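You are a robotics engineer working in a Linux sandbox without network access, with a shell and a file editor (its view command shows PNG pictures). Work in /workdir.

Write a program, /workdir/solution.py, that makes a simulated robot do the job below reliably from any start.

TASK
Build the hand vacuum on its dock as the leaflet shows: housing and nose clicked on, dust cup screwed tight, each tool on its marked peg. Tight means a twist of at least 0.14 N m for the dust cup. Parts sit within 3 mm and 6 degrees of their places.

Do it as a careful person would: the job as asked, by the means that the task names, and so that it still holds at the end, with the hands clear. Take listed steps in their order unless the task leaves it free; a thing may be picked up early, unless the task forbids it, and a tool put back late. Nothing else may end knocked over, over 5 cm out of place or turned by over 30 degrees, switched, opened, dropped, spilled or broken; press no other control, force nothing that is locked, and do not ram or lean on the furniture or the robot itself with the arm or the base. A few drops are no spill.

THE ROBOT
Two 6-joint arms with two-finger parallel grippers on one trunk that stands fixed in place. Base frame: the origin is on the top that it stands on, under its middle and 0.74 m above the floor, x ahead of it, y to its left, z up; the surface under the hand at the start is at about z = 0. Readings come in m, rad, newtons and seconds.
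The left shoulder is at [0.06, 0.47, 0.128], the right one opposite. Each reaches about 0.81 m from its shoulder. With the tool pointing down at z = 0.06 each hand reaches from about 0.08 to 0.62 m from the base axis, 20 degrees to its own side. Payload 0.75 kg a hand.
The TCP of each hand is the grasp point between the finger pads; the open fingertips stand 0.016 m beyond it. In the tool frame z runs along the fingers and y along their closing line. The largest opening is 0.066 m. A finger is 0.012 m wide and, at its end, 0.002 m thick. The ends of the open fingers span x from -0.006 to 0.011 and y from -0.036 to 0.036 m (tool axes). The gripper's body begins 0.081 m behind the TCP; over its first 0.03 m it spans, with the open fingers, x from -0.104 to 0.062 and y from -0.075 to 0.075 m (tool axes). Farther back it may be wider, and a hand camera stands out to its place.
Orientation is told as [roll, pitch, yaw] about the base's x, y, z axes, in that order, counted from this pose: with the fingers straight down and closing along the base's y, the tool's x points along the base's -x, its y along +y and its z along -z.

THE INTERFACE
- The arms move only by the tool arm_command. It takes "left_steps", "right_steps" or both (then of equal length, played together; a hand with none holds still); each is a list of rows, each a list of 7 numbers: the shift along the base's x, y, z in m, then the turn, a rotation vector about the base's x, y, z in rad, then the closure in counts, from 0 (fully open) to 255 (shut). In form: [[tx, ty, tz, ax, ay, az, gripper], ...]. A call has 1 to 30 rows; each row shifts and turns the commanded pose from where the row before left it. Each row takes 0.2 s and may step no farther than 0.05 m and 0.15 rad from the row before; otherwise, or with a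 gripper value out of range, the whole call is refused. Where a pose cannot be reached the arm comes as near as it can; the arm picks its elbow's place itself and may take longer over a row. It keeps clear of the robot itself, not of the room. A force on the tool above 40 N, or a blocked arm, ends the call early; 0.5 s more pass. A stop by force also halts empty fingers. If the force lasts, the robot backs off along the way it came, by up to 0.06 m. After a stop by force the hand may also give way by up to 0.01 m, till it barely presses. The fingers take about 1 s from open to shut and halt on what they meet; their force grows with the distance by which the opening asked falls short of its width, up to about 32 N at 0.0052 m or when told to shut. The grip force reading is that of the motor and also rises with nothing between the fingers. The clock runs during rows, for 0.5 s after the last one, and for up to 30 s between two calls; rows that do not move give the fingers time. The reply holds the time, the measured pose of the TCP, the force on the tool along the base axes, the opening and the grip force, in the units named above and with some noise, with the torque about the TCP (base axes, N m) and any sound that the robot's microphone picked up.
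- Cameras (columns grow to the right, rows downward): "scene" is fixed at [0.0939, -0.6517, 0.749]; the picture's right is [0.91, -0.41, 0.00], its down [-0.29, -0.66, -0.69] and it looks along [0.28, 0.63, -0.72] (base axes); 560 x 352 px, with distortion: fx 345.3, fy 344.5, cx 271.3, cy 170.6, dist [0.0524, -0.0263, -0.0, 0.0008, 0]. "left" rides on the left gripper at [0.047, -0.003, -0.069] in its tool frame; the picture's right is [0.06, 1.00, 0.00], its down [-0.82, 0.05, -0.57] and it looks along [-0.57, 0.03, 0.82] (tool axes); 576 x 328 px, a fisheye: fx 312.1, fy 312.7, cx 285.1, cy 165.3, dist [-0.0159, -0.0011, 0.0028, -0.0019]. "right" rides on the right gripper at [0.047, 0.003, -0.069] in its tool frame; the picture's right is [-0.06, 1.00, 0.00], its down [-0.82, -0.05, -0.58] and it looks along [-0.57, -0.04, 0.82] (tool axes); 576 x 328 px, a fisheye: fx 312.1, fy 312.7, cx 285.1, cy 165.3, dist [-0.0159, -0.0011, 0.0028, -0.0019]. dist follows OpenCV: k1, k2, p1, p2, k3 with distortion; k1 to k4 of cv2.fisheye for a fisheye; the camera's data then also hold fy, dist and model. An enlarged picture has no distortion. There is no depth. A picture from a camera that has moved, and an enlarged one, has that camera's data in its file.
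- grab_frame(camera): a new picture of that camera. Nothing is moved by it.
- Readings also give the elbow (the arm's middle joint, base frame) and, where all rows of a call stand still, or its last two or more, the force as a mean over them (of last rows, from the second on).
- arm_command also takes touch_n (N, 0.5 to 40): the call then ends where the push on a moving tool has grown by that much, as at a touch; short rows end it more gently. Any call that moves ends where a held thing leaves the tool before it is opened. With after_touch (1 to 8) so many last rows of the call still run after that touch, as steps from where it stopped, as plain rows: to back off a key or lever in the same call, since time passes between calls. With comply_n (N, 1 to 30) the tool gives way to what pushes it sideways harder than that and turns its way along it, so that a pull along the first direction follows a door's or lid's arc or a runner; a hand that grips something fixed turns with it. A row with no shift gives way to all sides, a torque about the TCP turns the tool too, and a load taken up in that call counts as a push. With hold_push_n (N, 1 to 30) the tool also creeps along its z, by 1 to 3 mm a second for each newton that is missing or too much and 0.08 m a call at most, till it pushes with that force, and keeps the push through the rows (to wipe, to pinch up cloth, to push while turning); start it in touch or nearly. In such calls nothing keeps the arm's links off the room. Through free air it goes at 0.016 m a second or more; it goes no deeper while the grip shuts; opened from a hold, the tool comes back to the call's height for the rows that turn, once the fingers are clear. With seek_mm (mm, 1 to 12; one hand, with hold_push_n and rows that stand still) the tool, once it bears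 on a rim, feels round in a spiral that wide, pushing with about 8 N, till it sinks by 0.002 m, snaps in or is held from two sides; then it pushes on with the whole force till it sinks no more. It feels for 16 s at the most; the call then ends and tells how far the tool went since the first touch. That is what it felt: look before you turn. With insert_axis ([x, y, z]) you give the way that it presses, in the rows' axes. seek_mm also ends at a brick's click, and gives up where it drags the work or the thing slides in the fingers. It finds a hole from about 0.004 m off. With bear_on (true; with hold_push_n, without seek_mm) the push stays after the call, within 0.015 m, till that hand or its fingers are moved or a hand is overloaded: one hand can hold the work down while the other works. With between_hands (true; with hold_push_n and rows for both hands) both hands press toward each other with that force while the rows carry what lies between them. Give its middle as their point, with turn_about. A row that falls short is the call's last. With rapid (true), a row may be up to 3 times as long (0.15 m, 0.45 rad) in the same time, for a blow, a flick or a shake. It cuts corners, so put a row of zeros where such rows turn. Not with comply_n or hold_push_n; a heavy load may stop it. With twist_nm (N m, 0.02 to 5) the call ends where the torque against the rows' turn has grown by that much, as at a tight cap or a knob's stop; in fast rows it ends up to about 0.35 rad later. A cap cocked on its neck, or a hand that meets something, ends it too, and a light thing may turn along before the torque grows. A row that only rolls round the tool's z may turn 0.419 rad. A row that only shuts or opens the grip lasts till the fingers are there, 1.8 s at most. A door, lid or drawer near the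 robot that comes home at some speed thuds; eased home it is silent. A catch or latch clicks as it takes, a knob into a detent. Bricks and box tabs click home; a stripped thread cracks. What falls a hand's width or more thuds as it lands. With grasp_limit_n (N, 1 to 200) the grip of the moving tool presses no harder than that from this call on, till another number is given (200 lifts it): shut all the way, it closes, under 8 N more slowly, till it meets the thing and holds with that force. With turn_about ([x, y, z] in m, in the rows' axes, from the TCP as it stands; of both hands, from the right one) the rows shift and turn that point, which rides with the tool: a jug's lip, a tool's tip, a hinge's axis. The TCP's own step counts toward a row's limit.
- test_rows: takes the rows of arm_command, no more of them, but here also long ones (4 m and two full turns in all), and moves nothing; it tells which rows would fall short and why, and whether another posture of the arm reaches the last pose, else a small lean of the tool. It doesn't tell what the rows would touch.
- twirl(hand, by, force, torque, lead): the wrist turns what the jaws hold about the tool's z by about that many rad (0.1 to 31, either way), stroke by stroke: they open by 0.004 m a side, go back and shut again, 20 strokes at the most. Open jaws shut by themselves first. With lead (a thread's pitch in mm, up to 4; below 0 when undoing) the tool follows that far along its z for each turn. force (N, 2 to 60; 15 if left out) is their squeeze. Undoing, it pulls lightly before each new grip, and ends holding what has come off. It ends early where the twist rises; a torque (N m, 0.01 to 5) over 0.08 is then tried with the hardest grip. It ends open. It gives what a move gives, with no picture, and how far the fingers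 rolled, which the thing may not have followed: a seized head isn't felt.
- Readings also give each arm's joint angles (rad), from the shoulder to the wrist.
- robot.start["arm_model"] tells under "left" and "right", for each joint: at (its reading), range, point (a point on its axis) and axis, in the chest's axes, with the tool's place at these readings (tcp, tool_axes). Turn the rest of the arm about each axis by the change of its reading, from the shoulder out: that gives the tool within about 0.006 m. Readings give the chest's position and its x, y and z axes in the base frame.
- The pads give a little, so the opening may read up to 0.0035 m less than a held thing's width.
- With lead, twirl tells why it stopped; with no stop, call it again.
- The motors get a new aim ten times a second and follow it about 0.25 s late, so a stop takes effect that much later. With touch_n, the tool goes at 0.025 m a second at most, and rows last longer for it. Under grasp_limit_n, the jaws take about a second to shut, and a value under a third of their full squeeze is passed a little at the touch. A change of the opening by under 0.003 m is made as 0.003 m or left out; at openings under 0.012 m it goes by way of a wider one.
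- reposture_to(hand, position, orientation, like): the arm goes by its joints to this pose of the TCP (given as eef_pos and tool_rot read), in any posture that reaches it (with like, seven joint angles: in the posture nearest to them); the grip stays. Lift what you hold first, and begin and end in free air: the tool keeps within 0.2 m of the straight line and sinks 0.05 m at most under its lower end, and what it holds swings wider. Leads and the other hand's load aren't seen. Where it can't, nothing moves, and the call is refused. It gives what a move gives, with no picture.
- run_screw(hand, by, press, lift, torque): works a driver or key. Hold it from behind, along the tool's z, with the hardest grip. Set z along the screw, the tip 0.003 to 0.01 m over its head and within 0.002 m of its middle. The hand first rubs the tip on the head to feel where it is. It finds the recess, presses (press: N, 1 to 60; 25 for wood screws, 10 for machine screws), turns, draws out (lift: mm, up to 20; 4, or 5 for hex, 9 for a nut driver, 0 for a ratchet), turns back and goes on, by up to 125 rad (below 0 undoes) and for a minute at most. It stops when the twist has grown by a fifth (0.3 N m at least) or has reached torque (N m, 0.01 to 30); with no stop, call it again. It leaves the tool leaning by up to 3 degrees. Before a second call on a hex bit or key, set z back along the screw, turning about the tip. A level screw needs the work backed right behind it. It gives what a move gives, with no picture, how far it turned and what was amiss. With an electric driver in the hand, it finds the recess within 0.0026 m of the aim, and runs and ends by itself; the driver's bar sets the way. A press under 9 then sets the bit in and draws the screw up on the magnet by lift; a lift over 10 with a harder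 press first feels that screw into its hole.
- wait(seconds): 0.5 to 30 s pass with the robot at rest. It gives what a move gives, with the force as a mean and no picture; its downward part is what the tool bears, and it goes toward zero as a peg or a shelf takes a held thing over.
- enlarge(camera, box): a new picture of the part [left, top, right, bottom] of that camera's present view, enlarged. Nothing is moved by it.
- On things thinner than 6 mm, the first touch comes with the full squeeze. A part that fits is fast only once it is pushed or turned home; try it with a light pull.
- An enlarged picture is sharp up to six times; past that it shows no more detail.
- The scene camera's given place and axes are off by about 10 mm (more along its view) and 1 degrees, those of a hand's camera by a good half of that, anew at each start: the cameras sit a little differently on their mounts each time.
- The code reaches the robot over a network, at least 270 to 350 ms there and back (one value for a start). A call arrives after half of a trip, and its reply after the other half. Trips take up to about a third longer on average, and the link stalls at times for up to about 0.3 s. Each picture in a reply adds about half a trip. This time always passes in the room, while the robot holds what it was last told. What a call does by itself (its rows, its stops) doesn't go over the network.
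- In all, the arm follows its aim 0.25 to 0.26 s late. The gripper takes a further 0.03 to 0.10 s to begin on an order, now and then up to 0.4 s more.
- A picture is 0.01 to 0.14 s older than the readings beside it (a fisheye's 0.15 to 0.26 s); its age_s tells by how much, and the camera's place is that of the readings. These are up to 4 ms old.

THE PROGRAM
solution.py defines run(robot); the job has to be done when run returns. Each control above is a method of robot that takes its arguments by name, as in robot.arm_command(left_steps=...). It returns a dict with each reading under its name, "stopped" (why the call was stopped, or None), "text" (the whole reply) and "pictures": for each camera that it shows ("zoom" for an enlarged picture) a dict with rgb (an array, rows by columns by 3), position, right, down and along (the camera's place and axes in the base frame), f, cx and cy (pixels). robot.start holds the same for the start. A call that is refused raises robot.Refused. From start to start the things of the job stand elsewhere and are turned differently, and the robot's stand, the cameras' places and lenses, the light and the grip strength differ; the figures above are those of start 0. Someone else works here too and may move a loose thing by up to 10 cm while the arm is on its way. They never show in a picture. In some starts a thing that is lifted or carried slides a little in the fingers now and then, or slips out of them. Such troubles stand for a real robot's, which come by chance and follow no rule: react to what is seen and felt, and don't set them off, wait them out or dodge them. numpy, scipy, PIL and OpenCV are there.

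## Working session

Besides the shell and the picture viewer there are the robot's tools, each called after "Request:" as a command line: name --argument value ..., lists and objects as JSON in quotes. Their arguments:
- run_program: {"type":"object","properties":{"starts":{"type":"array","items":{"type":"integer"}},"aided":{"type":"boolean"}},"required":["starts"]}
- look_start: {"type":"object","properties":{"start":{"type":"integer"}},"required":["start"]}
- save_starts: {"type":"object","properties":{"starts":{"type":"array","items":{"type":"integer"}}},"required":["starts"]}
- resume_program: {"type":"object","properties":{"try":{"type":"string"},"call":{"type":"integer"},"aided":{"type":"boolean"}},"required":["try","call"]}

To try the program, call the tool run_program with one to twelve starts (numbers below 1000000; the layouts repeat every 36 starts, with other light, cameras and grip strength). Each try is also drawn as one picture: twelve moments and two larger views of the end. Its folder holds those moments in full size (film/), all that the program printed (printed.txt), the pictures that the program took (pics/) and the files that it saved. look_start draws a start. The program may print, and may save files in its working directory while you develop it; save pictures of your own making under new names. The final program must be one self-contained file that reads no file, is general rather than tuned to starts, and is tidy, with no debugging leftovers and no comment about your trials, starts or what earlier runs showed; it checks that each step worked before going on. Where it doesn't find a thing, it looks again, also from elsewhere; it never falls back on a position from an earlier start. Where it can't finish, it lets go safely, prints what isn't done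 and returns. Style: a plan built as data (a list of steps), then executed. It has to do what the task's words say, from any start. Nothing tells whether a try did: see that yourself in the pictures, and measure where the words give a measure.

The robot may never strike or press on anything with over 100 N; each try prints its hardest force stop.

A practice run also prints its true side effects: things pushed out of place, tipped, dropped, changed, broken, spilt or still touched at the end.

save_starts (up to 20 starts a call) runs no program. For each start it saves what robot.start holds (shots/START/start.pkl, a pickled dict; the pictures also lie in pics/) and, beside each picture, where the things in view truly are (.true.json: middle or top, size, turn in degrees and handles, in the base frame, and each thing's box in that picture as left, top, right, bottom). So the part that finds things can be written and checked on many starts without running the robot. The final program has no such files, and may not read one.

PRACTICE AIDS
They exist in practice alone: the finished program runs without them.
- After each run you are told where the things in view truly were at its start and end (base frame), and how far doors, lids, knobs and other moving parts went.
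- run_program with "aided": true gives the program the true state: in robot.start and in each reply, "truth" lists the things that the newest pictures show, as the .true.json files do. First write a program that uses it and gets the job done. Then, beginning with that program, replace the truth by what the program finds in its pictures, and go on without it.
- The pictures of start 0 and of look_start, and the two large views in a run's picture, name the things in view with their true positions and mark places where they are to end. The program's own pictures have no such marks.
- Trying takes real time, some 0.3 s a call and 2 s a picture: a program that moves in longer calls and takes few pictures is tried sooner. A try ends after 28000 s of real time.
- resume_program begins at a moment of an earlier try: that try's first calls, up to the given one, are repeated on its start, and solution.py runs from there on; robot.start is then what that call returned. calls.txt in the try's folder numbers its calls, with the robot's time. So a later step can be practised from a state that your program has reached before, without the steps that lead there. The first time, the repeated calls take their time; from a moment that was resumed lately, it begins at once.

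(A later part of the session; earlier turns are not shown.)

```bash
cd /workdir && cat src/h*.py src/i*.py src/j*.py
```

```text
# ---------------------------------------------------------------- choosing grips

# Where a part may be held: at what height, how wide it is there, how far toward the
# fingertips its axis lies, and for the flat nozzles from what side (degrees).
BANDS = {
    'battery handle': [(30, 50, 3), (44, 50, 3)],
    'fan motor': [(35.5, 41, 8), (15, 36, 7)],
    'motor housing': [(22, 50, 3), (34, 50, 3)],
    'foam filter': [(16, 37, 8)],
    'pleated filter': [(27, 29, 7)],
    'mesh shroud': [(26, 43, 4), (38, 43, 4)],
    'dust cup': [(36, 50, 3), (50, 50, 3), (62, 50, 3)],
    'nose cone': [(33, 19, 9)],
    'slot nozzle': [(18, 26, 8), (32, 25.5, 6), (52, 24, 5, 0), (46, 21, 6, 90)],
    'dusting brush': [(18, 26, 8), (36, 34, 6)],
    'wide nozzle': [(18, 26, 8), (36, 23, 6, 90), (57, 56.4, 5, 0)],
}
LEDGES = {'motor housing': (48, 44), 'nose cone': (22, 19)}  # height, and the width above it
RUN_UP = 50 * MM  # straight way of the fingers to a grip and away from it
LIFT = 40 * MM
Grips = namedtuple('Grips', 'poses widths openings tilts')
Grip = namedtuple('Grip', 'pose width opening')


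def backed(tools, distance):
    return shifted(tools, -distance * tools[..., :3, 2])


@cache
def grips(name):
    """Kinds of grip on a part. Each has several tool poses, which its symmetry makes alike."""
    shape, kinds = PARTS[name], []
    alike = np.arange(0, 360, 15 if shape.round else 180)
    for height, width, depth, *side in BANDS[name]:
        sides = side or np.arange(0, alike[1], 15)
        for tilt, heading in grid(np.arange(-165, 181, 15), sides):
            axes = pointing((heading + alike) * DEG, tilt * DEG)
            tools = pose((height * UP - axes @ (3, 0, depth)) * MM, axes)
            way = backed(tools[:1], np.linspace(0, RUN_UP, 9)[:, None])
            palm = shape.distance(carry(tools[0], PALM_BALLS[:, :3])) - PALM_BALLS[:, 3]
            shut = shape.distance(carry(tools[0], finger_points(width * MM)))
            openings = [opening for opening in np.minimum(np.arange(12, 30, 4) + width, 66) * MM
                        if shape.distance(carry(way, finger_points(opening))).min() > 4.4 * MM]
            if palm.min() > 4 * MM and shut.min() > -1.2 * MM and openings:
                kinds.append((tools, width * MM, openings[0], tilt * DEG))
    return Grips(*map(np.array, zip(*kinds)))


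def pressing_grips(name):
    """Kinds of grip that have the lowest corner of each fingertip just over the part's ledge."""
    height, width = LEDGES[name]
    tilts = np.array([15, 25, 35, 45, 55]) * DEG
    axes = np.array([pointing(np.arange(24) * np.pi / 12, tilt) for tilt in tilts])
    tools = pose(((height + 2.5) * UP - axes @ (8, 0, 15.5)) * MM, axes)
    return Grips(tools, np.full(len(tilts), width * MM), np.full(len(tilts), (width + 16) * MM), tilts)


def grip_of(kinds, kind, alike):
    return Grip(kinds.poses[kind, alike], kinds.widths[kind], kinds.openings[kind])


def strain(q):
    """How near a posture is to a stretched elbow, a straight wrist or a joint's stop."""
    stops = np.minimum(q - LOWEST, HIGHEST - q)
    return (np.maximum(1 - stops / (0.3, 0.3, 0.75, 0.3, 0.35, 0.9), 0) ** 2) @ (1, 1, 1.5, 1, 1, 1)


def hardship(cell, arm, thing, tools, openings, rise):
    """What it costs to hold the thing with each of the tool poses, to lift it and to let it go."""
    stations = np.stack([tools, backed(tools, RUN_UP / 2), backed(tools, RUN_UP),
                         shifted(tools, UP * rise / 2), shifted(tools, UP * rise)], 1)
    q = inverse(arm.side, stations)
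    good = reachable(q).all(1) & (abs(q - q[:, :1]).max((1, 2)) < 0.9)
    costs = cell.whim(len(tools))
    for k in range(5 if rise else 3):
        if good.any():
            room = cell.clearance(arm, q[good, k], openings[good], NOTHING, [thing.name], not arm.other.grips)
            costs[good] += np.maximum(1 - room / (12 * MM), 0) ** 2 * (1.5 if k == 0 else 0.6)
            good[good] = room > 1.5 * MM
    slant = abs(tools[:, 2, 1])
    return np.where(good, costs + strain(q).max(1) + 2 * slant ** 2, np.inf)


def grip_costs(cell, arm, thing, kinds, rise=LIFT, among=None):
    """The cost of each kind of grip and each of its poses on the thing."""
    costs = np.full(kinds.poses.shape[:2], np.inf)
    among = np.ones(len(costs), bool) if among is None else among
    tools = thing.pose @ kinds.poses[among].reshape(-1, 4, 4)
    openings = np.repeat(kinds.openings[among], costs.shape[1])
    costs[among] = hardship(cell, arm, thing, tools, openings, rise).reshape(-1, costs.shape[1])
    return costs


def easiest_grip(cell, arms, thing, kinds, liking):
    """The arm and the grip that cost least on a thing which stays where it is."""
    costs = np.array([grip_costs(cell, arm, thing, kinds, 0, np.isfinite(liking)) + liking[:, None] for arm in arms])
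    if not np.isfinite(costs.min()):
        raise NoWay(f'no grip on the {thing.name}')
    k, kind, alike = np.unravel_index(costs.argmin(), costs.shape)
    log('  grip', thing.name, arms[k].name, round(kinds.tilts[kind] / DEG), costs.min().round(2))  #DEV
    return arms[k], grip_of(kinds, kind, alike)


def free_spots(cell, thing, count=6):
    """Level spots, well apart, with much room round them."""
    board, others = cell.things['board'], cell.obstacles([thing.name, 'board'])
    spots = grid(np.arange(0.2, 0.5, 0.02), np.arange(-0.4, 0.41, 0.02), [0.025])
    spots = spots[ground(spots[:, None] + level_grid(0.04, 0.04, 0.04), [board]).all(1)]
    room = np.min([other.shape.distance(local(other.pose, spots)) for other in others], 0)
    worth, chosen = np.minimum(room, 0.075) - 0.06 * norm(spots - thing.centre), []
    worth[room < thing.shape.radius + 8 * MM] = -np.inf
    while len(chosen) < count and np.isfinite(worth).any():
        chosen.append(spots[np.argmax(worth)])
        worth[norm(spots - chosen[-1]) < 0.11] = -np.inf
    return chosen


def resting_places(cell, thing):
    """Free places where the part may stand, then those where it may lie, each with its bother."""
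    standing = [about(2, spin) for spin in np.arange(1 if thing.shape.round else 4) * np.pi / 4]
    lying = [about(2, k * np.pi / 3) @ about(1, LYING[thing.name] * DEG) for k in range(6)]
    for bother, ways in ((1.5, standing), (4, lying)):
        for spot, axes in itertools.product(free_spots(cell, thing), ways):
            yield bother, resting(thing.name, axes, spot, [cell.things['board']])


Move = namedtuple('Move', 'cost arm grip place')  # no place: straight into the assembly


def plan_move(cell, thing, seat, rise):
    """The next grip on a part, and where to set it down first if no grip suits its seat as well."""
    kinds = grips(thing.name)
    upright = abs(kinds.tilts) < 95 * DEG
    liking = 0.6 * ((abs(kinds.tilts) - 35 * DEG) / (50 * DEG)) ** 2 + 0.3 * (kinds.tilts < 0)
    now = {arm: grip_costs(cell, arm, thing, kinds) for arm in cell.arms}
    last = {arm: grip_costs(cell, arm, thing.at(seat), kinds, rise, upright).min(1) + liking for arm in cell.arms}

    def cheapest(there, place=None, more=0):
        totals = {arm: now[arm].min(1) + there[arm] for arm in cell.arms}
        arm = min(totals, key=lambda arm: totals[arm].min())
        kind = totals[arm].argmin()
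        return Move(totals[arm][kind] + more, arm, grip_of(kinds, kind, now[arm][kind].argmin()), place)

    best = cheapest(last)
    for bother, down in resting_places(cell, thing):
        if best.cost < bother + 0.7:
            break
        there = {arm: grip_costs(cell, arm, down, kinds, among=np.isfinite(now[arm].min(1)) | np.isfinite(last[arm])).min(1)
                 for arm in cell.arms}
        onward = min(min((there[arm] + last[arm]).min() for arm in cell.arms), 20 + 10 * norm(down.centre - seat[:3, 3]))
        best = min(best, cheapest(there, down.pose, bother + onward), key=lambda move: move.cost)
    if not np.isfinite(best.cost):
        raise NoWay(f'no grip on the {thing.name}')
    return best


def plan_stroke(cell, arm, thing):
    """The grip that turns an upright part farthest clockwise with ease, and the angle of that turn."""
    kinds = grips(thing.name)
    costs = grip_costs(cell, arm, thing, kinds, 0, (kinds.tilts > -1e-3) & (kinds.tilts < 70 * DEG))
    q = inverse(arm.side, thing.pose @ kinds.poses)
    worst, strokes = costs, []
    for count in range(1, 9):
        jump = abs(np.roll(q, count, 1) - np.roll(q, count - 1, 1)).max(2)
        worst = np.where(jump < 0.6, np.maximum(worst, np.roll(costs, count, 1)), np.inf)
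        totals = worst + 4 / count + 0.5 * kinds.tilts[:, None]
        strokes.append((totals.min(), count, *np.unravel_index(totals.argmin(), totals.shape)))
    cost, count, kind, alike = min(strokes)
    if not np.isfinite(cost):
        raise NoWay(f'no way to turn the {thing.name}')
    log('  stroke', arm.name, 'tilt', round(kinds.tilts[kind] / DEG), 'by', count * 15, 'cost', cost.round(2), q[kind, alike], q[kind, alike - count])  #DEV
    return grip_of(kinds, kind, alike), count * 15 * DEG


# ---------------------------------------------------------------- the job

@dataclass
class Step:
    """Puts a part on a base. Lengths are in millimetres."""
    part: str
    base: str
    place: tuple  # of the part's foot, in the frame of the base
    depth: float  # how far above its place the part first meets the assembly
    drop: float = 0  # how far above its place the fingers must let it go
    finish: str = 'rest'


PLAN = [
    Step('battery handle', 'dock', SOCKET_AT / MM, depth=18),
    Step('fan motor', 'battery handle', (0, 0, 58), depth=12),
    Step('motor housing', 'battery handle', (0, 0, 58), depth=38, finish='click'),
    Step('foam filter', 'motor housing', (0, 0, 48), depth=34, drop=17),
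    Step('pleated filter', 'motor housing', (0, 0, 70), depth=12),
    Step('mesh shroud', 'motor housing', (0, 0, 59), depth=47),
    Step('dust cup', 'motor housing', (0, 0, 48), depth=63, finish='screw'),
    Step('nose cone', 'dust cup', (0, 0, 75), depth=12, finish='click'),
    Step('slot nozzle', 'dock', PEGS_AT[0] / MM, depth=18),
    Step('dusting brush', 'dock', PEGS_AT[1] / MM, depth=18),
    Step('wide nozzle', 'dock', PEGS_AT[2] / MM, depth=18),
]


def liking(step):
    """What speaks against each kind of grip for putting the part on."""
    tilts = grips(step.part).tilts
    return np.where(abs(tilts) < 95 * DEG, 0.6 * (abs(abs(tilts) - 35 * DEG) / (50 * DEG)) ** 2 + 0.3 * (tilts < 0), np.inf)


class Job:
    """Carries out the steps of the plan."""

    def __init__(self, robot):
        self.cell = Cell(robot)
        self.things, self.arms = self.cell.things, self.cell.arms
        self.built = ['dock']

    def others(self, *but):
        return self.cell.obstacles(['board', 'unknown', *but])

    # ------------------------------------------------------------ getting to know the table

    def sweep(self, arm):
        views = []
        for x, y in ((0.47, 0.33), (0.33, 0.45), (0.2, 0.33), (0.36, 0.2), (0.18, 0.1), (0.34, 0.0)):
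            point = np.array([x, y * arm.side, 0.02])
            q, choices = self.cell.viewpoints(arm, point, (0.34, 0.38, 0.42, 0.46), np.arange(0.7, 1.45, 0.1), alone=True)
            ahead = np.arctan2(*(point - shoulder(arm.side))[1::-1])
            cost = abs(choices[:, :3] - (ahead, 1.25, 0.42)) @ (0.3, 1, 3)
            self.cell.travel(arm, q[np.argmin(cost)])
            views.append(arm.picture())
            keep('raw', views[-1])  #DEV
        return views

    def survey(self):
        cell, views, dock = self.cell, [], None
        for arm in self.arms:
            arm.reset_aim()
            cell.park(arm)
        calibration = Calibration(cell)
        for arm in self.arms:
            views += self.sweep(arm)
            if not dock:
                score, view, dock = find_dock(views[::-1])
                calibration.add(view, dock, dock.pose)
            calibration.look_round(arm, dock)
            cell.park(arm)
        for view in views:
            view.recalibrate()
        board, _ = find_upright(views, 'board', BOARD, (0.33, 0, 0), 0.06, 0.14)
        leaflet, _ = find_upright(views, 'leaflet', LEAFLET, board.pose[:3, 3] + (0.28, 0, 0), 0.06, 0.14)
        self.things.clear()
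        self.things.update(board=board, dock=dock, leaflet=leaflet)
        self.things.update({part.name: part for part in find_parts(views, list(PARTS), self.others(), board)})
        dev.check(self.things)  #DEV

    # ------------------------------------------------------------ looking

    def sight(self, arm, things, point, half, distances, elevations, liking, tag=''):
        """Takes a picture from where little hides the things. `liking` prices the lines of sight."""
        q, choices = self.cell.viewpoints(arm, point, distances, elevations, alone=not arm.other.load)
        eyes = (forward(arm.side, q) @ arm.mount)[:, :3, 3]
        costs = liking(unit(point - eyes)) + 6 * choices[:, 2] + 0.4 * strain(q) + 0.3 * norm((q - arm.joints) * LEVERS)
        spots = np.vstack([carry(thing.pose, thing.shape.corners) for thing in things])
        spots = spots[norm(spots - point) < half]
        blockers = [*self.others(*(thing.name for thing in things)), *[arm.other.outline()] * bool(arm.other.load)]
        order = np.argsort(costs)[:16]
        for k in order:
            costs[k] += 3 * np.mean(hidden(spots, eyes[k], blockers)) if len(spots) else 0
        for k in sorted(order, key=costs.__getitem__)[:4]:
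            try:
                self.cell.travel(arm, q[k])
                return arm.picture(point, half)
            except NoWay:
                continue
        raise Trouble(f'the {arm.name} camera gets no view')

    def nearer_arm(self, point):
        return min(self.arms, key=lambda arm: norm(point - shoulder(arm.side)))

    def look_at(self, name):
        """Finds out exactly how a loose part lies, from two sides."""
        thing, views = self.things[name], []
        arm, axis, known = self.nearer_arm(thing.centre), thing.pose[:3, 2], self.others(name)
        for _ in range(2):
            def liking(rays):
                alike = sum(np.maximum(rays @ unit(thing.centre - view.eye) - 0.65, 0) for view in views)
                return abs(rays[:, 2] + 0.8) + 0.8 * abs(abs(rays @ axis) - 0.65) + 5 * alike
            views.append(self.sight(arm, [thing], thing.centre, 0.075, (0.19, 0.23, 0.28), np.arange(0.6, 1.5, 0.15), liking))
        guesses = explain(views, thing.centre * (1, 1, 0) + 0.028 * UP, [name], known, self.things['board'])
        log('look', name, [(int(g.evidence), round(float(g.share), 2), int(lean(g.thing.pose) / DEG)) for g in guesses])  #DEV
        if not guesses or guesses[0].share < 0.3:
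            raise Trouble(f'the {name} is not where it was')
        thing = guesses[0].thing
        scores = fit(views, [thing], [spread(2, 2, 3, 5)], known, reaches=(8, 6, 4, 3, 2, 1.5))
        if name == 'foam filter' and lean(thing.pose) > 120 * DEG:
            thing.pose = thing.pose @ pose(2 * thing.shape.middle, about(0, np.pi))
        for view in views: keep('look ' + name, view, [thing], known)  #DEV
        log('  fit', scores.round(2), thing.centre, round(lean(thing.pose) / DEG, 1))  #DEV
        self.things[name] = thing
        return thing

    def look_in_hand(self, arm):
        """Measures how the part sits in the fingers."""
        view = arm.picture()
        tries = [arm.load.at(arm.load.pose) for _ in range(2)]
        scores = [locate(view, thing, spread(2.5, 2.5, 4, 2), self.others()) for thing in tries]
        best = tries[np.argmax(scores)]
        log('  in hand', np.round(scores, 2), 'moved', (gap(invert(arm.pose) @ best.pose, invert(arm.grasp), best.shape.middle) * np.repeat([1e3, 1 / DEG], 3)).round(1), 'width', arm.opening)  #DEV
        keep('hand ' + best.name, view, [best], self.others())  #DEV
        arm.load.pose, arm.grasp = best.pose, invert(best.pose) @ arm.pose
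        return view

    # ------------------------------------------------------------ taking and leaving

    def take(self, thing, arm, kind, alike):
        kinds = grips(thing.name)
        grasp, width = kinds.poses[kind, alike], kinds.widths[kind]
        arm.spare = kinds.openings[kind]
        self.cell.travel(arm, inverse(arm.side, backed(thing.pose @ grasp, RUN_UP)))
        arm.jaws(arm.spare)
        view, before = arm.picture(thing.centre, 0.06), thing.pose
        score = locate(view, thing, spread(1.5, 1, 1.5, 1.5), self.others())
        log('take', thing.name, arm.name, 'tilt', round(kinds.tilts[kind] / DEG), 'score', round(score, 2), 'share', round(certainty(view, thing), 2), (gap(thing.pose, before, thing.shape.middle) * np.repeat([1e3, 1 / DEG], 3)).round(1))  #DEV
        keep('take ' + thing.name, view, [thing], self.others())  #DEV
        arm.slide(backed(thing.pose @ grasp, 22 * MM), 0.1, hold=0)
        arm.slide(thing.pose @ grasp, 0.05)
        arm.settle(thing.pose @ grasp, within=(1.2, 1.5, 2), rounds=2)
        arm.jaws(0, force=6 if thing.name == 'foam filter' else 200)
        log('  shut', arm.opening, 'for', width, self.cell.state[arm.name + '_grasp_force'])  #DEV
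        if abs(arm.opening - width) > 7 * MM:
            self.let_go(arm)
            raise Trouble(f'the fingers missed the {thing.name}')
        arm.load, arm.grasp = thing, grasp
        arm.slide(shifted(arm.pose, 40 * MM * UP), 0.08)
        self.look_in_hand(arm)

    def let_go(self, arm):
        arm.load = None
        arm.jaws(arm.spare)
        for distance in (RUN_UP, 0.6 * RUN_UP):
            if reachable(arm.line(backed(arm.pose, distance))).all():
                return arm.slide(backed(arm.pose, distance), 0.08, hold=0)
        arm.slide(shifted(arm.pose, RUN_UP * UP), 0.08, hold=0)

    def carry_over(self, arm, place, rise, height):
        """Brings the held part to some height over the place, turned as suits the arm best."""
        thing = arm.load
        turned = place @ pose(axes=about(2, np.arange(0, 360, 10 if thing.shape.round else 180) * DEG))
        tools = turned @ arm.grasp
        costs = hardship(self.cell, arm, thing, tools, np.full(len(tools), arm.spare), rise)
        costs += 0.1 * np.nan_to_num(norm((inverse(arm.side, tools) - arm.joints) * LEVERS))
        log('  over', costs.min().round(2))  #DEV
        if not np.isfinite(costs.min()):
            raise Trouble(f'the {thing.name} cannot be set there with this grip')
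        tool = tools[np.argmin(costs)]
        self.cell.travel(arm, inverse(arm.side, shifted(tool, rise * UP)))
        arm.slide(shifted(tool, height * UP), 0.05)
        return turned[np.argmin(costs)]

    def set_down(self, arm, place):
        place = self.carry_over(arm, place, 40 * MM, 10 * MM)
        self.look_in_hand(arm)
        self.sink(arm, place @ arm.grasp, 4)
        self.let_go(arm)

    def sink(self, arm, goal, force, first=3 * MM):
        """Lowers the tool straight to the goal and presses. Returns by how much it stays short."""
        stride = first
        while (left := arm.pose[2, 3] - goal[2, 3]) > 1.5 * MM:
            stride = min(stride, left)
            arm.slide(shifted(goal, (left - stride) * UP), 0.03, hold=1)
            gain = left - (arm.pose[2, 3] - goal[2, 3])
            log('    sink', round(left * 1e3, 1), 'gain', round(gain * 1e3, 1), 'off', (gap(goal, arm.pose) * np.repeat([1e3, 1 / DEG], 3)).round(1), arm.wrench.round(2))  #DEV
            if gain < 0.3 * stride:
                break
            stride = min(stride + 2 * MM, 10 * MM)
        return self.press(arm, goal, force)

    def press(self, arm, goal, force):
        for push in np.arange(4, force + 3.9, 4):
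            q = inverse(arm.side, shifted(goal, UP * (arm.pose[2, 3] - goal[2, 3] - 0.5 * MM)))
            arm.send([arm.aim_for(q) - push * jacobian(arm.side, q)[2] / STIFFNESS], hold=2)
            log('    press', push, 'off', (gap(goal, arm.pose) * np.repeat([1e3, 1 / DEG], 3)).round(1), arm.wrench.round(2))  #DEV
            if 'click' in self.cell.heard:
                break
        short = arm.pose[2, 3] - goal[2, 3]
        arm.send([arm.aim_for(inverse(arm.side, shifted(goal, UP * short)))], hold=1)
        return short

    # ------------------------------------------------------------ putting together

    def seat(self, step):
        base = self.things[step.base].pose
        return pose(carry(base, np.array(step.place) * MM), about(2, yaw(base)))

    def follow_base(self, step, before):
        """Moves the rest of the assembly as the base was seen to have moved."""
        shift = self.things[step.base].centre - carry(before, self.things[step.base].shape.middle)
        for name in self.built:
            if name != step.base:
                self.things[name].pose = shifted(self.things[name].pose, shift)

    def watch(self, arm, step, point, half):
        """Brings the other hand's camera to look at the joint from the side."""
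        along = unit(arm.pose[:3, 1] * (1, 1, 0))
        things = [self.things[step.part], self.things[step.base]]
        return self.sight(arm.other, things, point, half, (0.19, 0.23, 0.28, 0.34), np.arange(0.3, 1.0, 0.15),
                          lambda rays: 2 * abs(rays[:, 2] + 0.45) + 0.5 * abs(abs(rays @ along) - 0.7))

    def compare(self, arm, step, side):
        """Fits the held part and its base to the hand's own picture and one from the side."""
        own, part, base = self.look_in_hand(arm), arm.load, self.things[step.base]
        before, seen, others = base.pose, part.at(part.pose), self.others(step.base)
        unsure = spread(2, 1.5, 0.7, 0.7)
        scores = locate(side, seen, unsure, [base, *others]), locate(side, base, unsure, [seen, *others])
        side.pose, base.pose = (shifted(T, part.centre - seen.centre) for T in (side.pose, base.pose))
        both = fit([own, side], [part, base], [spread(1, 1, 1.5, 1.5), spread(2, 2, 0.5, 0.7)], others)
        arm.grasp = invert(part.pose) @ arm.pose
        self.follow_base(step, before)
        log('  compare', np.round(scores, 2), both.round(2).tolist(), 'base moved', ((base.pose - before)[:3, 3] * 1e3).round(1), 'lean', round(lean(base.pose) / DEG, 1))  #DEV
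        keep('own ' + part.name, own, [part, base], others); keep('side ' + part.name, side, [part, base], others)  #DEV

    def line_up(self, arm, step, place, heights):
        """Lowers the held part through some heights over its seat, keeping it in line by sight."""
        point, half = self.seat(step)[:3, 3] + UP * (0.7 * step.depth + 8) * MM, (45 + 0.6 * step.depth) * MM
        side = self.watch(arm, step, point, half)
        for height in heights:
            self.compare(arm, step, side)
            seat = self.seat(step)
            place = pose(seat[:3, 3], place[:3, :3])
            error = gap(arm.load.pose, place)
            log('   error', (error * np.repeat([1e3, 1 / DEG], 3)).round(1), 'entry at', step.depth)  #DEV
            if error[2] < (step.depth + 3.5) * MM and norm(error[:2]) < 0.8 * MM and lean(arm.load.pose) < 2 * DEG:
                break
            goal = shifted(place, height * UP) @ arm.grasp
            if error[2] - height > 2 * MM:
                arm.slide(goal, 0.03, hold=1)
            arm.settle(goal, invert(arm.grasp)[:3, 3], rounds=3)
            side = arm.other.picture(point, half)
        return place

    def inspect(self, arm, step):
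        """How far the part is from its seat, as the other hand's camera sees it."""
        part, base = self.things[step.part], self.things[step.base]
        view, before = arm.other.picture(carry(part.pose, part.shape.middle / 2), 0.065), base.pose
        others = self.others(step.part, step.base)
        scores = locate(view, base, spread(1.5, 1.5, 0.7, 0.7), [part, *others]), locate(view, part, spread(1.5, 4, 2, 2), [base, *others])
        self.follow_base(step, before)
        error = gap(part.pose, self.seat(step))
        log('  inspect', np.round(scores, 2), (error * np.repeat([1e3, 1 / DEG], 3)).round(1))  #DEV
        keep('inspect ' + part.name, view, [part, base], others)  #DEV

    def put_on(self, arm, step):
        seat = self.seat(step)
        place = self.carry_over(arm, shifted(seat, UP * step.drop * MM), (step.depth - step.drop + 20) * MM,
                                (step.depth - step.drop + 9) * MM)
        place = self.line_up(arm, step, place, (step.depth + np.array([4, 2, 2, 2, 2])) * MM)
        goal = shifted(place, UP * step.drop * MM) @ arm.grasp
        self.cell.heard = ''
        short = self.sink(arm, goal, 0 if step.drop else 28 if step.finish == 'click' else 4)
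        log('  short', round(short * 1e3, 1))  #DEV
        self.compare(arm, step, arm.other.picture(place[:3, 3] + UP * 0.015, 0.06))
        log('   error', (gap(arm.load.pose, self.seat(step)) * np.repeat([1e3, 1 / DEG], 3)).round(1))  #DEV
        part = arm.load
        self.let_go(arm)
        part.pose = pose(self.seat(step)[:3, 3], place[:3, :3])
        self.inspect(arm, step)
        self.built.append(step.part)

    def do(self, step):
        log('=====', step.part); dev.checkpoint(self, step)  #DEV
        while True:
            thing = self.look_at(step.part)
            move = plan_move(self.cell, thing, shifted(self.seat(step), UP * step.drop * MM),
                             (step.depth - step.drop + 20) * MM, liking(step))
            log('plan', round(move.cost, 2), move.arm.name, 'direct' if move.place is None else move.place[:3, 3])  #DEV
            if not np.isfinite(move.cost):
                raise Trouble(f'no grip on the {step.part}')
            self.take(thing, move.arm, move.kind, move.alike)
            if move.place is None:
                return self.put_on(move.arm, step)
            self.set_down(move.arm, move.place)
```

```bash
cd /workdir && cat dev/build.py dev/hooks.py dev/fake.py dev/sim.py dev/exp_a.py dev/exp_b.py dev/data.py dev/t_find.py
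```

```text
"""python3 dev/build.py [final | dev/exp_x.py]  -> solution.py (and dev/core.py for offline use)"""
import sys,glob,re
src=''.join(open(f).read() for f in sorted(glob.glob('/workdir/src/*.py')))
arg=sys.argv[1] if len(sys.argv)>1 else ''
devsrc="import os,sys; os.environ['OPENBLAS_NUM_THREADS']='1'; sys.path.insert(0,'/workdir/dev')\n"+src
open('/workdir/dev/core.py','w').write(devsrc)
if arg=='final': out=''.join(l for l in src.splitlines(True) if not l.rstrip().endswith('#DEV'))
elif arg=='core': sys.exit()
else: out=devsrc+(open(arg).read() if arg else '')
open('/workdir/solution.py','w').write(out); compile(out,'solution.py','exec'); print(len(out.splitlines()),'lines')
"""development hooks (stripped from the final program)"""
import os; os.environ['OPENBLAS_NUM_THREADS']='1'
import pickle,time,cv2,numpy as np
np.set_printoptions(precision=4,suppress=True,linewidth=200)
class Dev:
    n=0; t=0; k=0; truth=None; file=None; calls=[]; echo=False; cell=None
    def call(s,cell,control,arguments,reply):
        s.n+=1; s.t=reply.get('t',s.t); s.cell=cell
        if reply.get('truth'): s.truth={t['name']:t for t in reply['truth']}
        txt=reply.get('text','')
        if reply.get('stopped') or any(w in txt for w in('sound','click','thud','crack')): log('  !!',control,reply.get('stopped'),[l for l in txt.split('\n') if any(w in l for w in('sound','click','thud','crack'))],[k for k in reply if not k.startswith(('left','right'))])
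        s.reply=reply
    def check(s,things):
        import json,glob
        T={}
        for f in glob.glob('/workdir/shots/%d/pics/*.true.json'%(s.start()%36)):
            d=json.load(open(f)); d=d if isinstance(d,list) else d.get('things',d); T.update({t['name']:t for t in d})
        o=[]
        for n,t in T.items():
            if n.split()[0] in ('hand','charging'): continue
            if n not in things: o.append(n+' MISSING'); continue
            c=things[n].shape.corners@things[n].pose[:3,:3].T+things[n].pose[:3,3]; e=np.linalg.norm((c.min(0)+c.max(0))/2-t['centre'])*1e3; a=np.degrees(np.arccos(np.clip(things[n].pose[2,2],-1,1)))-(t.get('tilt') or 0)
            if e>12 or (abs(a)>12 and 'foam' not in n): o.append('%s off %.0f mm %.0f deg'%(n,e,a))
        log('survey check',o)
    def checkpoint(s,job,tag):
        tag=getattr(tag,'part',tag).replace(' ','_')
        pickle.dump(dict(call=s.n,built=job.built,things={k:t.pose for k,t in job.things.items()},arms=[{k:(v.name if k=='load' and v else v) for k,v in a.__dict__.items() if k!='cell'} for a in job.arms]),open('cp_%s.pkl'%tag,'wb')); log('checkpoint',tag,'call',s.n)
    def restore(s,job,f,g):
        d=pickle.load(open(f,'rb')); shapes=dict(g['PARTS'],dock=g['DOCK'],board=g['BOARD'],leaflet=g['LEAFLET']); job.things.clear(); job.built=d['built']; s.n=d['call']
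        job.things.update({k:g['Thing'](k,shapes[k],p) for k,p in d['things'].items()})
        for a,v in zip(job.arms,d['arms']): a.__dict__.update(v); a.load=job.things.get(a.load)
    def start(s): return int(os.getcwd().split('start')[-1].split('_')[0])
dev=Dev()
def log(*a):
    if dev.echo: print(*a); return
    if dev.file is None: dev.file=open('log.txt','w')
    print('%4d %5.0f %4.0f'%(dev.n,dev.t,time.process_time()),*a,file=dev.file,flush=True)
def overlay(view,things,others=()):
    im=(255*(view.rgb[...,::-1]/255.)**0.7).astype(np.uint8).copy()
    for t in things:
        for u in view.trace(t,[*things,*others],spacing=8)[1]: cv2.circle(im,tuple(np.round(u*8).astype(int)),8,(0,0,255),-1,16,3)
    return im
def keep(tag,view,things=(),others=(),**more):
    if dev.echo: return
    dev.k+=1; name='v%03d_%s'%(dev.k,tag.replace(' ','_'))
    cell=view.arm.cell
    d=dict(png=cv2.imencode('.png',view.rgb)[1],f=view.focal,c=view.centre,pose=view.pose,arm=view.arm.name,readings=view.readings,hands=[(b.name,b.pose,b.shape.members[0][0].members[0][1][1,3]*2) for b in view.blockers],
           things={t.name:t.pose for t in things},world={k:t.pose for k,t in cell.things.items()},truth=dev.truth,**more)
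    pickle.dump(d,open(name+'.pkl','wb')); cv2.imwrite(name+'.jpg',overlay(view,list(things),others)); log('    kept',name)
from data import *
class FakeRobot:
    class Refused(Exception): pass
    def __init__(s,start): s.start=pickle.load(open(f'/workdir/shots/{start%36}/start.pkl','rb'))
def job_at(run,part):
    job=Job(FakeRobot(int(run.split('start')[1]))); dev.restore(job,f'/workdir/runs/{run}/cp_{part}.pkl',globals()); return job
def put(arm,readings): arm.cell.state[arm.name+'_joint angles']=np.insert(readings,2,0)
# offline stand-in for the robot: layouts from the saved truth
from data import *
import json,time
class Fake:
    class Refused(Exception): pass
    def __init__(s,st): s.start=pickle.load(open(f'/workdir/shots/{st}/start.pkl','rb'))
def truth(st):
    T={}
    for f in glob.glob(f'/workdir/shots/{st}/pics/*.true.json'):
        d=json.load(open(f)); d=d if isinstance(d,list) else d.get('things',d); T.update({t['name']:t for t in d})
    return T
def layout(st,rng):
    cell=Cell(Fake(st)); T=truth(st); cell.state=dict(cell.state)
    for a in cell.arms: cell.state[a.name+'_joint angles']=np.insert(cell.parking(a),2,0)
    b=T['hand vacuum board']['centre']; l=T.get('hand vacuum leaflet',{'centre':(0.61,-0.03)})['centre']; d=T['charging dock']
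    W={'board':Thing('board',BOARD,pose((b[0],b[1],0))),'leaflet':Thing('leaflet',LEAFLET,pose((l[0],l[1],0))),'dock':Thing('dock',DOCK,pose((*d['centre'][:2],BOARD_TOP),about(2,d['yaw']*DEG)))}
    for n,sh in PARTS.items():
        if n not in T: continue
        t=T[n]; tilt=(t.get('tilt',0) or 0)*DEG
        R=about(2,rng.uniform(0,7))@about(1,tilt); c=sh.corners@R.T; W[n]=Thing(n,sh,pose(np.array(t['centre'])-(c.min(0)+c.max(0))/2,R))
    gt=pickle.load(open('/workdir/tmp/gt.pkl','rb')).get(f'/workdir/runs/010_start{st}',{})
    for n,(p,s) in gt.items(): W[n]=Thing(n,PARTS[n],p)
    cell.things=W; return cell
if __name__=='__main__':
    import sys
    for n in PARTS: g=grips(n); print(n,len(g.tilts),sorted(set(np.round(g.openings*1e3).astype(int).tolist())),end='; ')
    print()
    rng=np.random.default_rng(1)
    for st in map(int,sys.argv[1:]) if sys.argv[1:] else range(36):
        cell=layout(st,rng); out=[]; t0=time.process_time()
        for step in PLAN:
            seat=cell.things[step.base].pose@pose(np.array(step.place)*MM); o=step.part[:4]+':'
            th=cell.things.get(step.part)
            for k in range(4 if th else 0):
                m=plan_move(cell,th,shifted(seat,UP*step.drop*MM),(step.depth-step.drop+20)*MM,liking(step))
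                if not np.isfinite(m.cost): o+='FAIL'; break
                o+='%s%d'%(m.arm.name[0],round(grips(step.part).tilts[m.kind]/DEG))
                if m.place is None: o+='(%.1f)'%m.cost; break
                o+='>' if lean(m.place)<0.1 else '_'; th.pose=m.place
            cell.things[step.part]=Thing(step.part,PARTS[step.part],seat); out.append(o)
        print(st,*out,'%.0fs'%(time.process_time()-t0),flush=True)

def run(robot):
    import traceback
    job = Job(robot)
    try:
        job.survey()
        for step in PLAN[:6]:
            job.do(step)
        dev.checkpoint(job, 'dust cup')
    except Exception:
        log(traceback.format_exc()); print(traceback.format_exc()[-300:])

def run(robot):
    import pickle
    cell=Cell(robot); rng=np.random.default_rng(dev.start()); out=[]
    for arm in cell.arms: arm.reset_aim(); cell.park(arm)
    L,R=cell.arms; cell.things.clear()
    for phase in (0,1):
      if phase: cell.travel(R,inverse(-1,pose((0.35,-0.05,0.13),pointing(0.9,[0.5,1.1][dev.start()%2])))); R.reset_aim(); L.reset_aim()
      n=0
      while n<(170,90)[phase]:
        arm=L if phase else cell.arms[n%2]
        p=rng.uniform((0.08,-0.15,0.03),(0.5,0.55,0.25))*(1,arm.side,1) if not phase else rng.uniform((0.27,-0.1,0.08),(0.43,0.08,0.25))
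        T=pose(p,pointing(rng.uniform(-np.pi,np.pi),rng.uniform(0,1.3))@about(2,rng.choice([0,np.pi])+rng.normal()*0.2)); q=inverse(arm.side,T)
        if not reachable(q): continue
        qs=np.linspace(arm.aim,q,31); Ts=forward(arm.side,qs)
        rows=[[*gap(b,a).tolist(),0] for a,b in zip(Ts,Ts[1:])]
        try: r=robot.test_rows(**{arm.name+'_steps':rows})
        except robot.Refused as e: continue
        out.append((phase,arm.side,qs,arm.other.joints,r['text'])); n+=1
    pickle.dump(out,open('scan.pkl','wb'))
from core import *
import pickle,glob
from mont import mont
from hooks import overlay
dev.echo=True
def load_view(f,cal=None):
    d=pickle.load(open(f,'rb')); v=View.__new__(View); v.rgb=cv2.imdecode(d['png'],1); v.focal=d['f']; v.centre=d['c']; v.size=np.array(v.rgb.shape[1::-1]); v.fields={}; v.pose=d['pose']; v.d=d; v.name=f
    v.blockers=[Thing(n,Group([(fingers(w),pose()),(PALM,pose())]),T) for n,T,w in d['hands']]
    if cal:
        k=d['arm']=='right'; T=forward(1-2*k,d['readings']+cal['offsets'][k]); v.pose=T@cal['mounts'][k]; v.blockers[k].pose=T
    return v
def load_run(r,kind='raw',calibrated=True):
    cal=pickle.load(open(r+'/cal.pkl','rb')); return [load_view(f,cal if calibrated else None) for f in sorted(glob.glob(r+f'/v*_{kind}*.pkl'))],cal
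RUNS=sorted(glob.glob('/workdir/runs/010_*'),key=lambda s:int(s.split('start')[1]))
"""python3 dev/t_find.py RUNGLOB...   finder on saved surveys vs. the saved truth"""
from fake import *
import sys,time,json,core
def truth(st):
    T={}
    for f in glob.glob('/workdir/shots/%d/pics/*.true.json'%(st%36)):
        d=json.load(open(f)); d=d if isinstance(d,list) else d.get('things',d); T.update({t['name']:t for t in d})
    return T
runs=sorted(sum([glob.glob('/workdir/runs/'+a) for a in sys.argv[1:]],[]))
if len(runs)>1: core.log=lambda *a:None
for r in runs:
    st=int(r.split('start')[1]); T=truth(st)
    if '010_' in r: raw,cal=load_run(r); dock=cal['dock']
    else:
        job=job_at(r.split('/')[-1],'battery_handle'); cal=dict(offsets=[a.offsets for a in job.arms],mounts=[a.mount for a in job.arms]); dock=job.things['dock'].pose
        raw=[load_view(f,cal) for f in sorted(glob.glob(r+'/v*raw.pkl'))[:12]]
    board,s1=find_upright(raw,'board',BOARD,(0.33,0,0),0.06,0.14); leaf,s2=find_upright(raw,'leaflet',LEAFLET,board.pose[:3,3]+(0.28,0,0),0.06,0.14)
    known=[Thing('dock',DOCK,dock),leaf]+Cell(FakeRobot(st)).feet
    t0=time.process_time(); parts=find_parts(raw,list(PARTS),known,[board]); res=[]; sh={g.thing.name:g.share for g in parts}; parts={g.thing.name:g.thing for g in parts}
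    for n in PARTS:
        if n not in parts: res.append(n[:5]+' MISSING'); continue
        t=parts[n]; e=a=0
        if n in T:
            c=carry(t.pose,t.shape.corners); e=norm((c.min(0)+c.max(0))/2-T[n]['centre'])*1e3; a=lean(t.pose)/DEG-(T[n].get('tilt') or 0)
        res.append('%s %.2f'%(n[:4],sh[n])+(' BAD(%.0fmm %.0fdeg)'%(e,a) if e>14 or (abs(a)>13 and 'foam' not in n) else ''))
    print(st,', '.join(res),'| %.0f s'%(time.process_time()-t0),flush=True)
    if len(runs)==1: mont([overlay(v,[*parts.values(),board,leaf]) for v in raw],'/workdir/tmp/a.png',4,400,gamma=1)
```

```bash
cd /workdir && python3 dev/build.py core; cd dev; (timeout 1500 python3 t_find.py '011_*' '010_*' > ../tmp/t_find.txt 2>&1 &) ; ls ../runs/011_start4 | head -80; tail -120 ../runs/011_start4/log.txt | cut -c1-200
```

```text
calls.txt
cp_battery_handle.pkl
cp_fan_motor.pkl
cp_foam_filter.pkl
cp_motor_housing.pkl
film
film.png
log.txt
pics
printed.txt
solution.py
v001_fingers.jpg
v001_fingers.pkl
v002_fingers.jpg
v002_fingers.pkl
v003_raw.jpg
v003_raw.pkl
v004_raw.jpg
v004_raw.pkl
v005_raw.jpg
v005_raw.pkl
v006_raw.jpg
v006_raw.pkl
v007_raw.jpg
v007_raw.pkl
v008_raw.jpg
v008_raw.pkl
v009_dock.jpg
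v009_dock.pkl
v010_dock.jpg
v010_dock.pkl
v011_dock.jpg
v011_dock.pkl
v012_dock.jpg
v012_dock.pkl
v013_raw.jpg
v013_raw.pkl
v014_raw.jpg
v014_raw.pkl
v015_raw.jpg
v015_raw.pkl
v016_raw.jpg
v016_raw.pkl
v017_raw.jpg
v017_raw.pkl
v018_raw.jpg
v018_raw.pkl
v019_dock.jpg
v019_dock.pkl
v020_dock.jpg
v020_dock.pkl
v021_dock.jpg
v021_dock.pkl
v022_dock.jpg
v022_dock.pkl
v023_dock.jpg
v023_dock.pkl
v024_look_battery_handle.jpg
v024_look_battery_handle.pkl
v025_look_battery_handle.jpg
v025_look_battery_handle.pkl
v026_take_battery_handle.jpg
v026_take_battery_handle.pkl
v027_hand_battery_handle.jpg
v027_hand_battery_handle.pkl
v028_hand_battery_handle.jpg
v028_hand_battery_handle.pkl
v029_own_battery_handle.jpg
v029_own_battery_handle.pkl
v030_side_battery_handle.jpg
v030_side_battery_handle.pkl
v031_hand_battery_handle.jpg
v031_hand_battery_handle.pkl
v032_own_battery_handle.jpg
v032_own_battery_handle.pkl
v033_side_battery_handle.jpg
v033_side_battery_handle.pkl
v034_hand_battery_handle.jpg
v034_hand_battery_handle.pkl
v035_own_battery_handle.jpg
 120   227   40      settle [ 0.2  0.8 -1.   0.3 -0.1  0.1]
 123   228   40   in hand [0.52 0.52] moved [ 0.1 -0.  -0.1  0.1  0.1 -0. ] width 0.0398
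 123   228   40     kept v051_hand_fan_motor
 123   228   41   compare [0.47 0.44] [[0.52, 0.46], [0.32, 0.43]] base moved [-0.7 -0.  -0.2] lean 0.9
 123   228   41     kept v052_own_fan_motor
 123   228   41     kept v053_side_fan_motor
 123   228   41    error [-0.3  0.  28.2 -0.   0.4 -0.2] entry at 24.5
 123   228   41      settle [ 0.3 -0.  -1.7  0.  -0.4  0.2]
 124   231   41      settle [ 0.9 -1.8  2.1 -0.4 -0.3  0.2]
 125   233   41      settle [-0.7  0.1 -1.   0.1 -0.   0.1]
 128   234   41   in hand [0.52 0.52] moved [ 0.  0. -0.  0.  0. -0.] width 0.0398
 128   234   41     kept v054_hand_fan_motor
 128   234   41   compare [0.49 0.45] [[0.52, 0.47], [0.29, 0.45]] base moved [ 0.2 -0.4 -0.1] lean 1.1
 128   234   41     kept v055_own_fan_motor
 128   234   41     kept v056_side_fan_motor
 128   234   41    error [-1.2 -0.5 26.2 -0.4  0.3 -0.1] entry at 24.5
 128   234   41      settle [ 1.2  0.5  0.3  0.4 -0.3  0.1]
 129   237   41      settle [ 1.3 -0.2 -0.6  0.3 -0.3  0.2]
 130   239   41      settle [-0.5  0.5 -3.1  0.4  0.2  0.2]
 133   240   42   in hand [0.51 0.51] moved [ 0.  -0.  -0.1  0.   0.1 -0. ] width 0.0398
 133   240   42     kept v057_hand_fan_motor
 133   240   42   compare [0.48 0.44] [[0.5, 0.47], [0.29, 0.43]] base moved [-0.4 -0.6  1.1] lean 1.1
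 133   240   42     kept v058_own_fan_motor
 133   240   42     kept v059_side_fan_motor
 133   240   42    error [-0.1 -0.6 28.6 -0.4 -0.2 -0.3] entry at 24.5
 134   243   42      settle [ 0.5  0.2 -0.7  0.2  0.   0.3]
 135   244   42      settle [-1.2 -0.9  3.1 -0.   0.2 -0.2]
 136   246   42      settle [-0.  -0.8  2.  -0.3  0.1 -0.1]
 139   249   42     sink 22.0 gain 3.5 off [  0.3   0.2 -18.5  -0.1  -0.1  -0.2] [ 0.8  -2.3  -0.4   0.01 -0.02  0.03]
 140   250   42     sink 18.5 gain 1.7 off [  0.5   0.1 -16.8   0.   -0.   -0.1] [ 2.1  -2.   -0.2   0.07  0.02  0.05]
 141   252   42     sink 16.8 gain 8.7 off [ 0.1 -0.  -8.1 -0.1 -0.4 -0.2] [ 0.4  -0.4   1.3   0.05  0.04  0.05]
 142   253   42     sink 8.1 gain -0.1 off [-1.1  2.  -8.2  0.8  0.1 -0.3] [-1.7  -0.1   9.7   0.11  0.14  0.01]
 143   255   42   short 8.2
 145   255   43   in hand [0.47 0.47] moved [ 0.1  0.  -0.   0.   0.6 -0. ] width 0.0398
 145   255   43     kept v060_hand_fan_motor
 145   255   43   compare [0.53 0.44] [[0.47, 0.52], [0.45, 0.43]] base moved [ 0.8  0.3 -0.1] lean 0.5
 145   255   43     kept v061_own_fan_motor
 145   255   43     kept v062_side_fan_motor
 145   255   43    error [ 0.3  0.2 12.6  0.2  0.2 40.3]
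 148   259   43   inspect [0.44 0.56] [ 0.3  0.5 12.7 -0.1 -0.2 40. ]
 148   259   43     kept v063_inspect_fan_motor
 148   259   43 ===== motor housing
 148   259   43 checkpoint motor_housing call 148
 152   268   45 look motor housing [(49, 0.56, 90), (46, 0.54, 87), (36, 0.42, 81), (30, 0.36, 74), (30, 0.39, 89), (30, 0.4, 95), (29, 0.38, 87), (23, 0.26, 10)]
 152   268   45     kept v064_look_motor_housing
 152   268   45     kept v065_look_motor_housing
 152   268   45   fit [[0.53 0.45]] [0.4531 0.3332 0.0368] 90.0
 152   268   45 plan 0.03 left direct
 155   275   45 take motor housing left tilt 45 score 0.45 share 0.56 [-1.5  0.2 -0.1  0.3  0.2 -0. ]
 155   275   45     kept v066_take_motor_housing
 157   279   45      settle [-0.7 -0.   0.6  0.1  0.3 -0.1]
 158   281   45   shut 0.0488 for 0.05 33.0
 160   283   46   in hand [0.45 0.45] moved [ 0.4  0.3 -1.1  0.  -0.5 -0. ] width 0.0488
 160   283   46     kept v067_hand_motor_housing
 160   283   46   over 0.09
 166   297   46   in hand [0.41 0.41] moved [ 0.  0.  0. -0. -0.  0.] width 0.0488
 166   297   46     kept v068_hand_motor_housing
 166   297   47   compare [0.47 0.43] [[0.41, 0.42], [0.28, 0.42]] base moved [-0.6  0.3  1. ] lean 0.8
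 166   297   47     kept v069_own_motor_housing
 166   297   47     kept v070_side_motor_housing
 166   297   47    error [ 0.2 -0.3 35.8 -0.1 -0.1 -0.1] entry at 27.5
 167   300   47      settle [ 0.1 -0.  -0.9  0.1  0.   0. ]
 169   300   47   in hand [0.43 0.43] moved [-0.  0. -0. -0. -0.  0.] width 0.0488
 169   300   47     kept v071_hand_motor_housing
 169   300   48   compare [0.52 0.42] [[0.43, 0.51], [0.35, 0.42]] base moved [ 0.  -0.1  0.4] lean 0.9
 169   300   48     kept v072_own_motor_housing
 169   300   48     kept v073_side_motor_housing
 169   300   48    error [-0.1  0.1 32.  -0.1 -0.  -0. ] entry at 27.5
 170   304   48      settle [-0.  -0.3 -1.3  0.1  0.1 -0. ]
 171   305   48      settle [ 0.5  0.3 -0.3  0.1  0.1  0.1]
 172   306   48      settle [0.5 0.7 0.9 0.2 0.1 0.2]
 175   308   48   in hand [0.44 0.44] moved [ 0.  0. -0. -0. -0.  0.] width 0.0488
 175   308   48     kept v074_hand_motor_housing
 175   308   49   compare [0.46 0.42] [[0.43, 0.46], [0.38, 0.41]] base moved [ 0.  -0.2  0.7] lean 1.0
 175   308   49     kept v075_own_motor_housing
 175   308   49     kept v076_side_motor_housing
 175   308   49    error [-0.2 -0.1 29.3  0.4 -0.1 -0.4] entry at 27.5
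 176   311   49     sink 29.3 gain 7.4 off [ -0.2  -1.1 -21.9  -0.6   0.   -0. ] [ 2.3  -2.2   0.2   0.04  0.01 -0.02]
 177   312   49     sink 21.9 gain 5.8 off [ -0.5  -0.7 -16.1  -0.6   0.2   0.2] [ 0.4   0.1   0.    0.02  0.01 -0.02]
 178   314   49     sink 16.1 gain 8.1 off [-0.5 -0.7 -7.9 -0.6  0.3  0.2] [-0.3  -0.4   0.7   0.04  0.01  0.01]
 179   316   49     sink 7.9 gain 6.8 off [ 0.7 -0.1 -1.1 -0.5  0.3  0.3] [-0.3  -0.4   2.6  -0.01  0.02  0.  ]
 180   317   49     press 4.0 off [-0.4  0.5 -1.3  0.1  0.4  0.1] [ 0.12  1.36  9.25  0.1   0.1  -0.01]
 181   318   49     press 8.0 off [ 0.   0.3 -0.6  0.1  0.3  0.1] [ 0.16  1.07 12.27 -0.08 -0.03  0.  ]
 182   320   49     press 12.0 off [-0.3 -0.   0.1  0.1  0.3 -0. ] [ 0.62  0.15 16.41  0.    0.03 -0.02]
 183   321   49     press 16.0 off [ 0.5 -0.2  1.4  0.1  0.1 -0. ] [ 1.11  0.99 20.99  0.06  0.09 -0.04]
 184   322   49     press 20.0 off [ 0.2  0.1  3.4  0.3  0.  -0.3] [ 1.89 -0.59 22.41  0.08 -0.01  0.03]
 185   324   49     press 24.0 off [ 0.6 -1.2 15.8 -0.8 -0.5 -0.1] [ 1.56 -2.3  21.84 -0.11 -0.12  0.04]
 186   325   49     press 28.0 off [ 0.9 -2.1 24.5 -0.3 -0.7 -0.1] [-0.14  2.11 32.04 -0.07 -0.11  0.02]
 187   327   49   short -24.5
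 189   327   49   in hand [0.14 0.17] moved [ 3.7  0.   7.2 -0.4  0.3  0.4] width 0.0491
 189   327   49     kept v077_hand_motor_housing
 189   327   50   compare [0.09 0.49] [[0.16, 0.08], [0.04, 0.27]] base moved [1.2 2.7 2.1] lean 1.0
 189   327   50     kept v078_own_motor_housing
 189   327   50     kept v079_side_motor_housing
 189   327   50    error [  -0.8   -2.7  -33.7    0.8   -0.4 -119.9]
 192   331   50   inspect [0.36 0.47] [  -0.1   -0.3    0.4   -0.    -0.3 -120. ]
 192   331   50     kept v080_inspect_motor_housing
 192   331   50 ===== foam filter
 192   331   50 checkpoint foam_filter call 192
 196   339   51 look foam filter [(35, 0.97, 0), (34, 0.94, 180), (16, 0.46, 90), (16, 0.46, 90), (16, 0.45, 90), (15, 0.43, 90), (15, 0.43, 90), (15, 0.43, 90)]
 196   339   51     kept v081_look_foam_filter
 196   339   51     kept v082_look_foam_filter
 196   339   51   fit [[0.67 0.64]] [0.3196 0.1359 0.023 ] 0.2
 196   339   51 plan 0.45 right direct
 199   344   51 take foam filter right tilt 30 score 0.13 share -0.36 [ 1.2  2.1  0.8 -1.1  0.1 -0. ]
 199   344   51     kept v083_take_foam_filter
 201   350   52      settle [-16.6   2.  -17.9  -1.3   1.3   0.7]
 202   351   52      settle [-15.7   0.8 -18.3  -1.5   1.3   0.7]
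 204   357   52   shut 0.0 for 0.037 0.1
 206   360   52 Traceback (most recent call last):
  File "solution.py", line 1718, in run
    job.do(step)
    ~~~~~~^^^^^^
  File "solution.py", line 1707, in do
    self.take(thing, move.arm, move.kind, move.alike)
    ~~~~~~~~~^^^^^^^^^^^^^^^^^^^^^^^^^^^^^^^^^^^^^^^^
  File "solution.py", line 1560, in take
    raise Trouble(f'the fingers missed the {thing.name}')
<run_path>.Trouble: the fingers missed the foam filter
```

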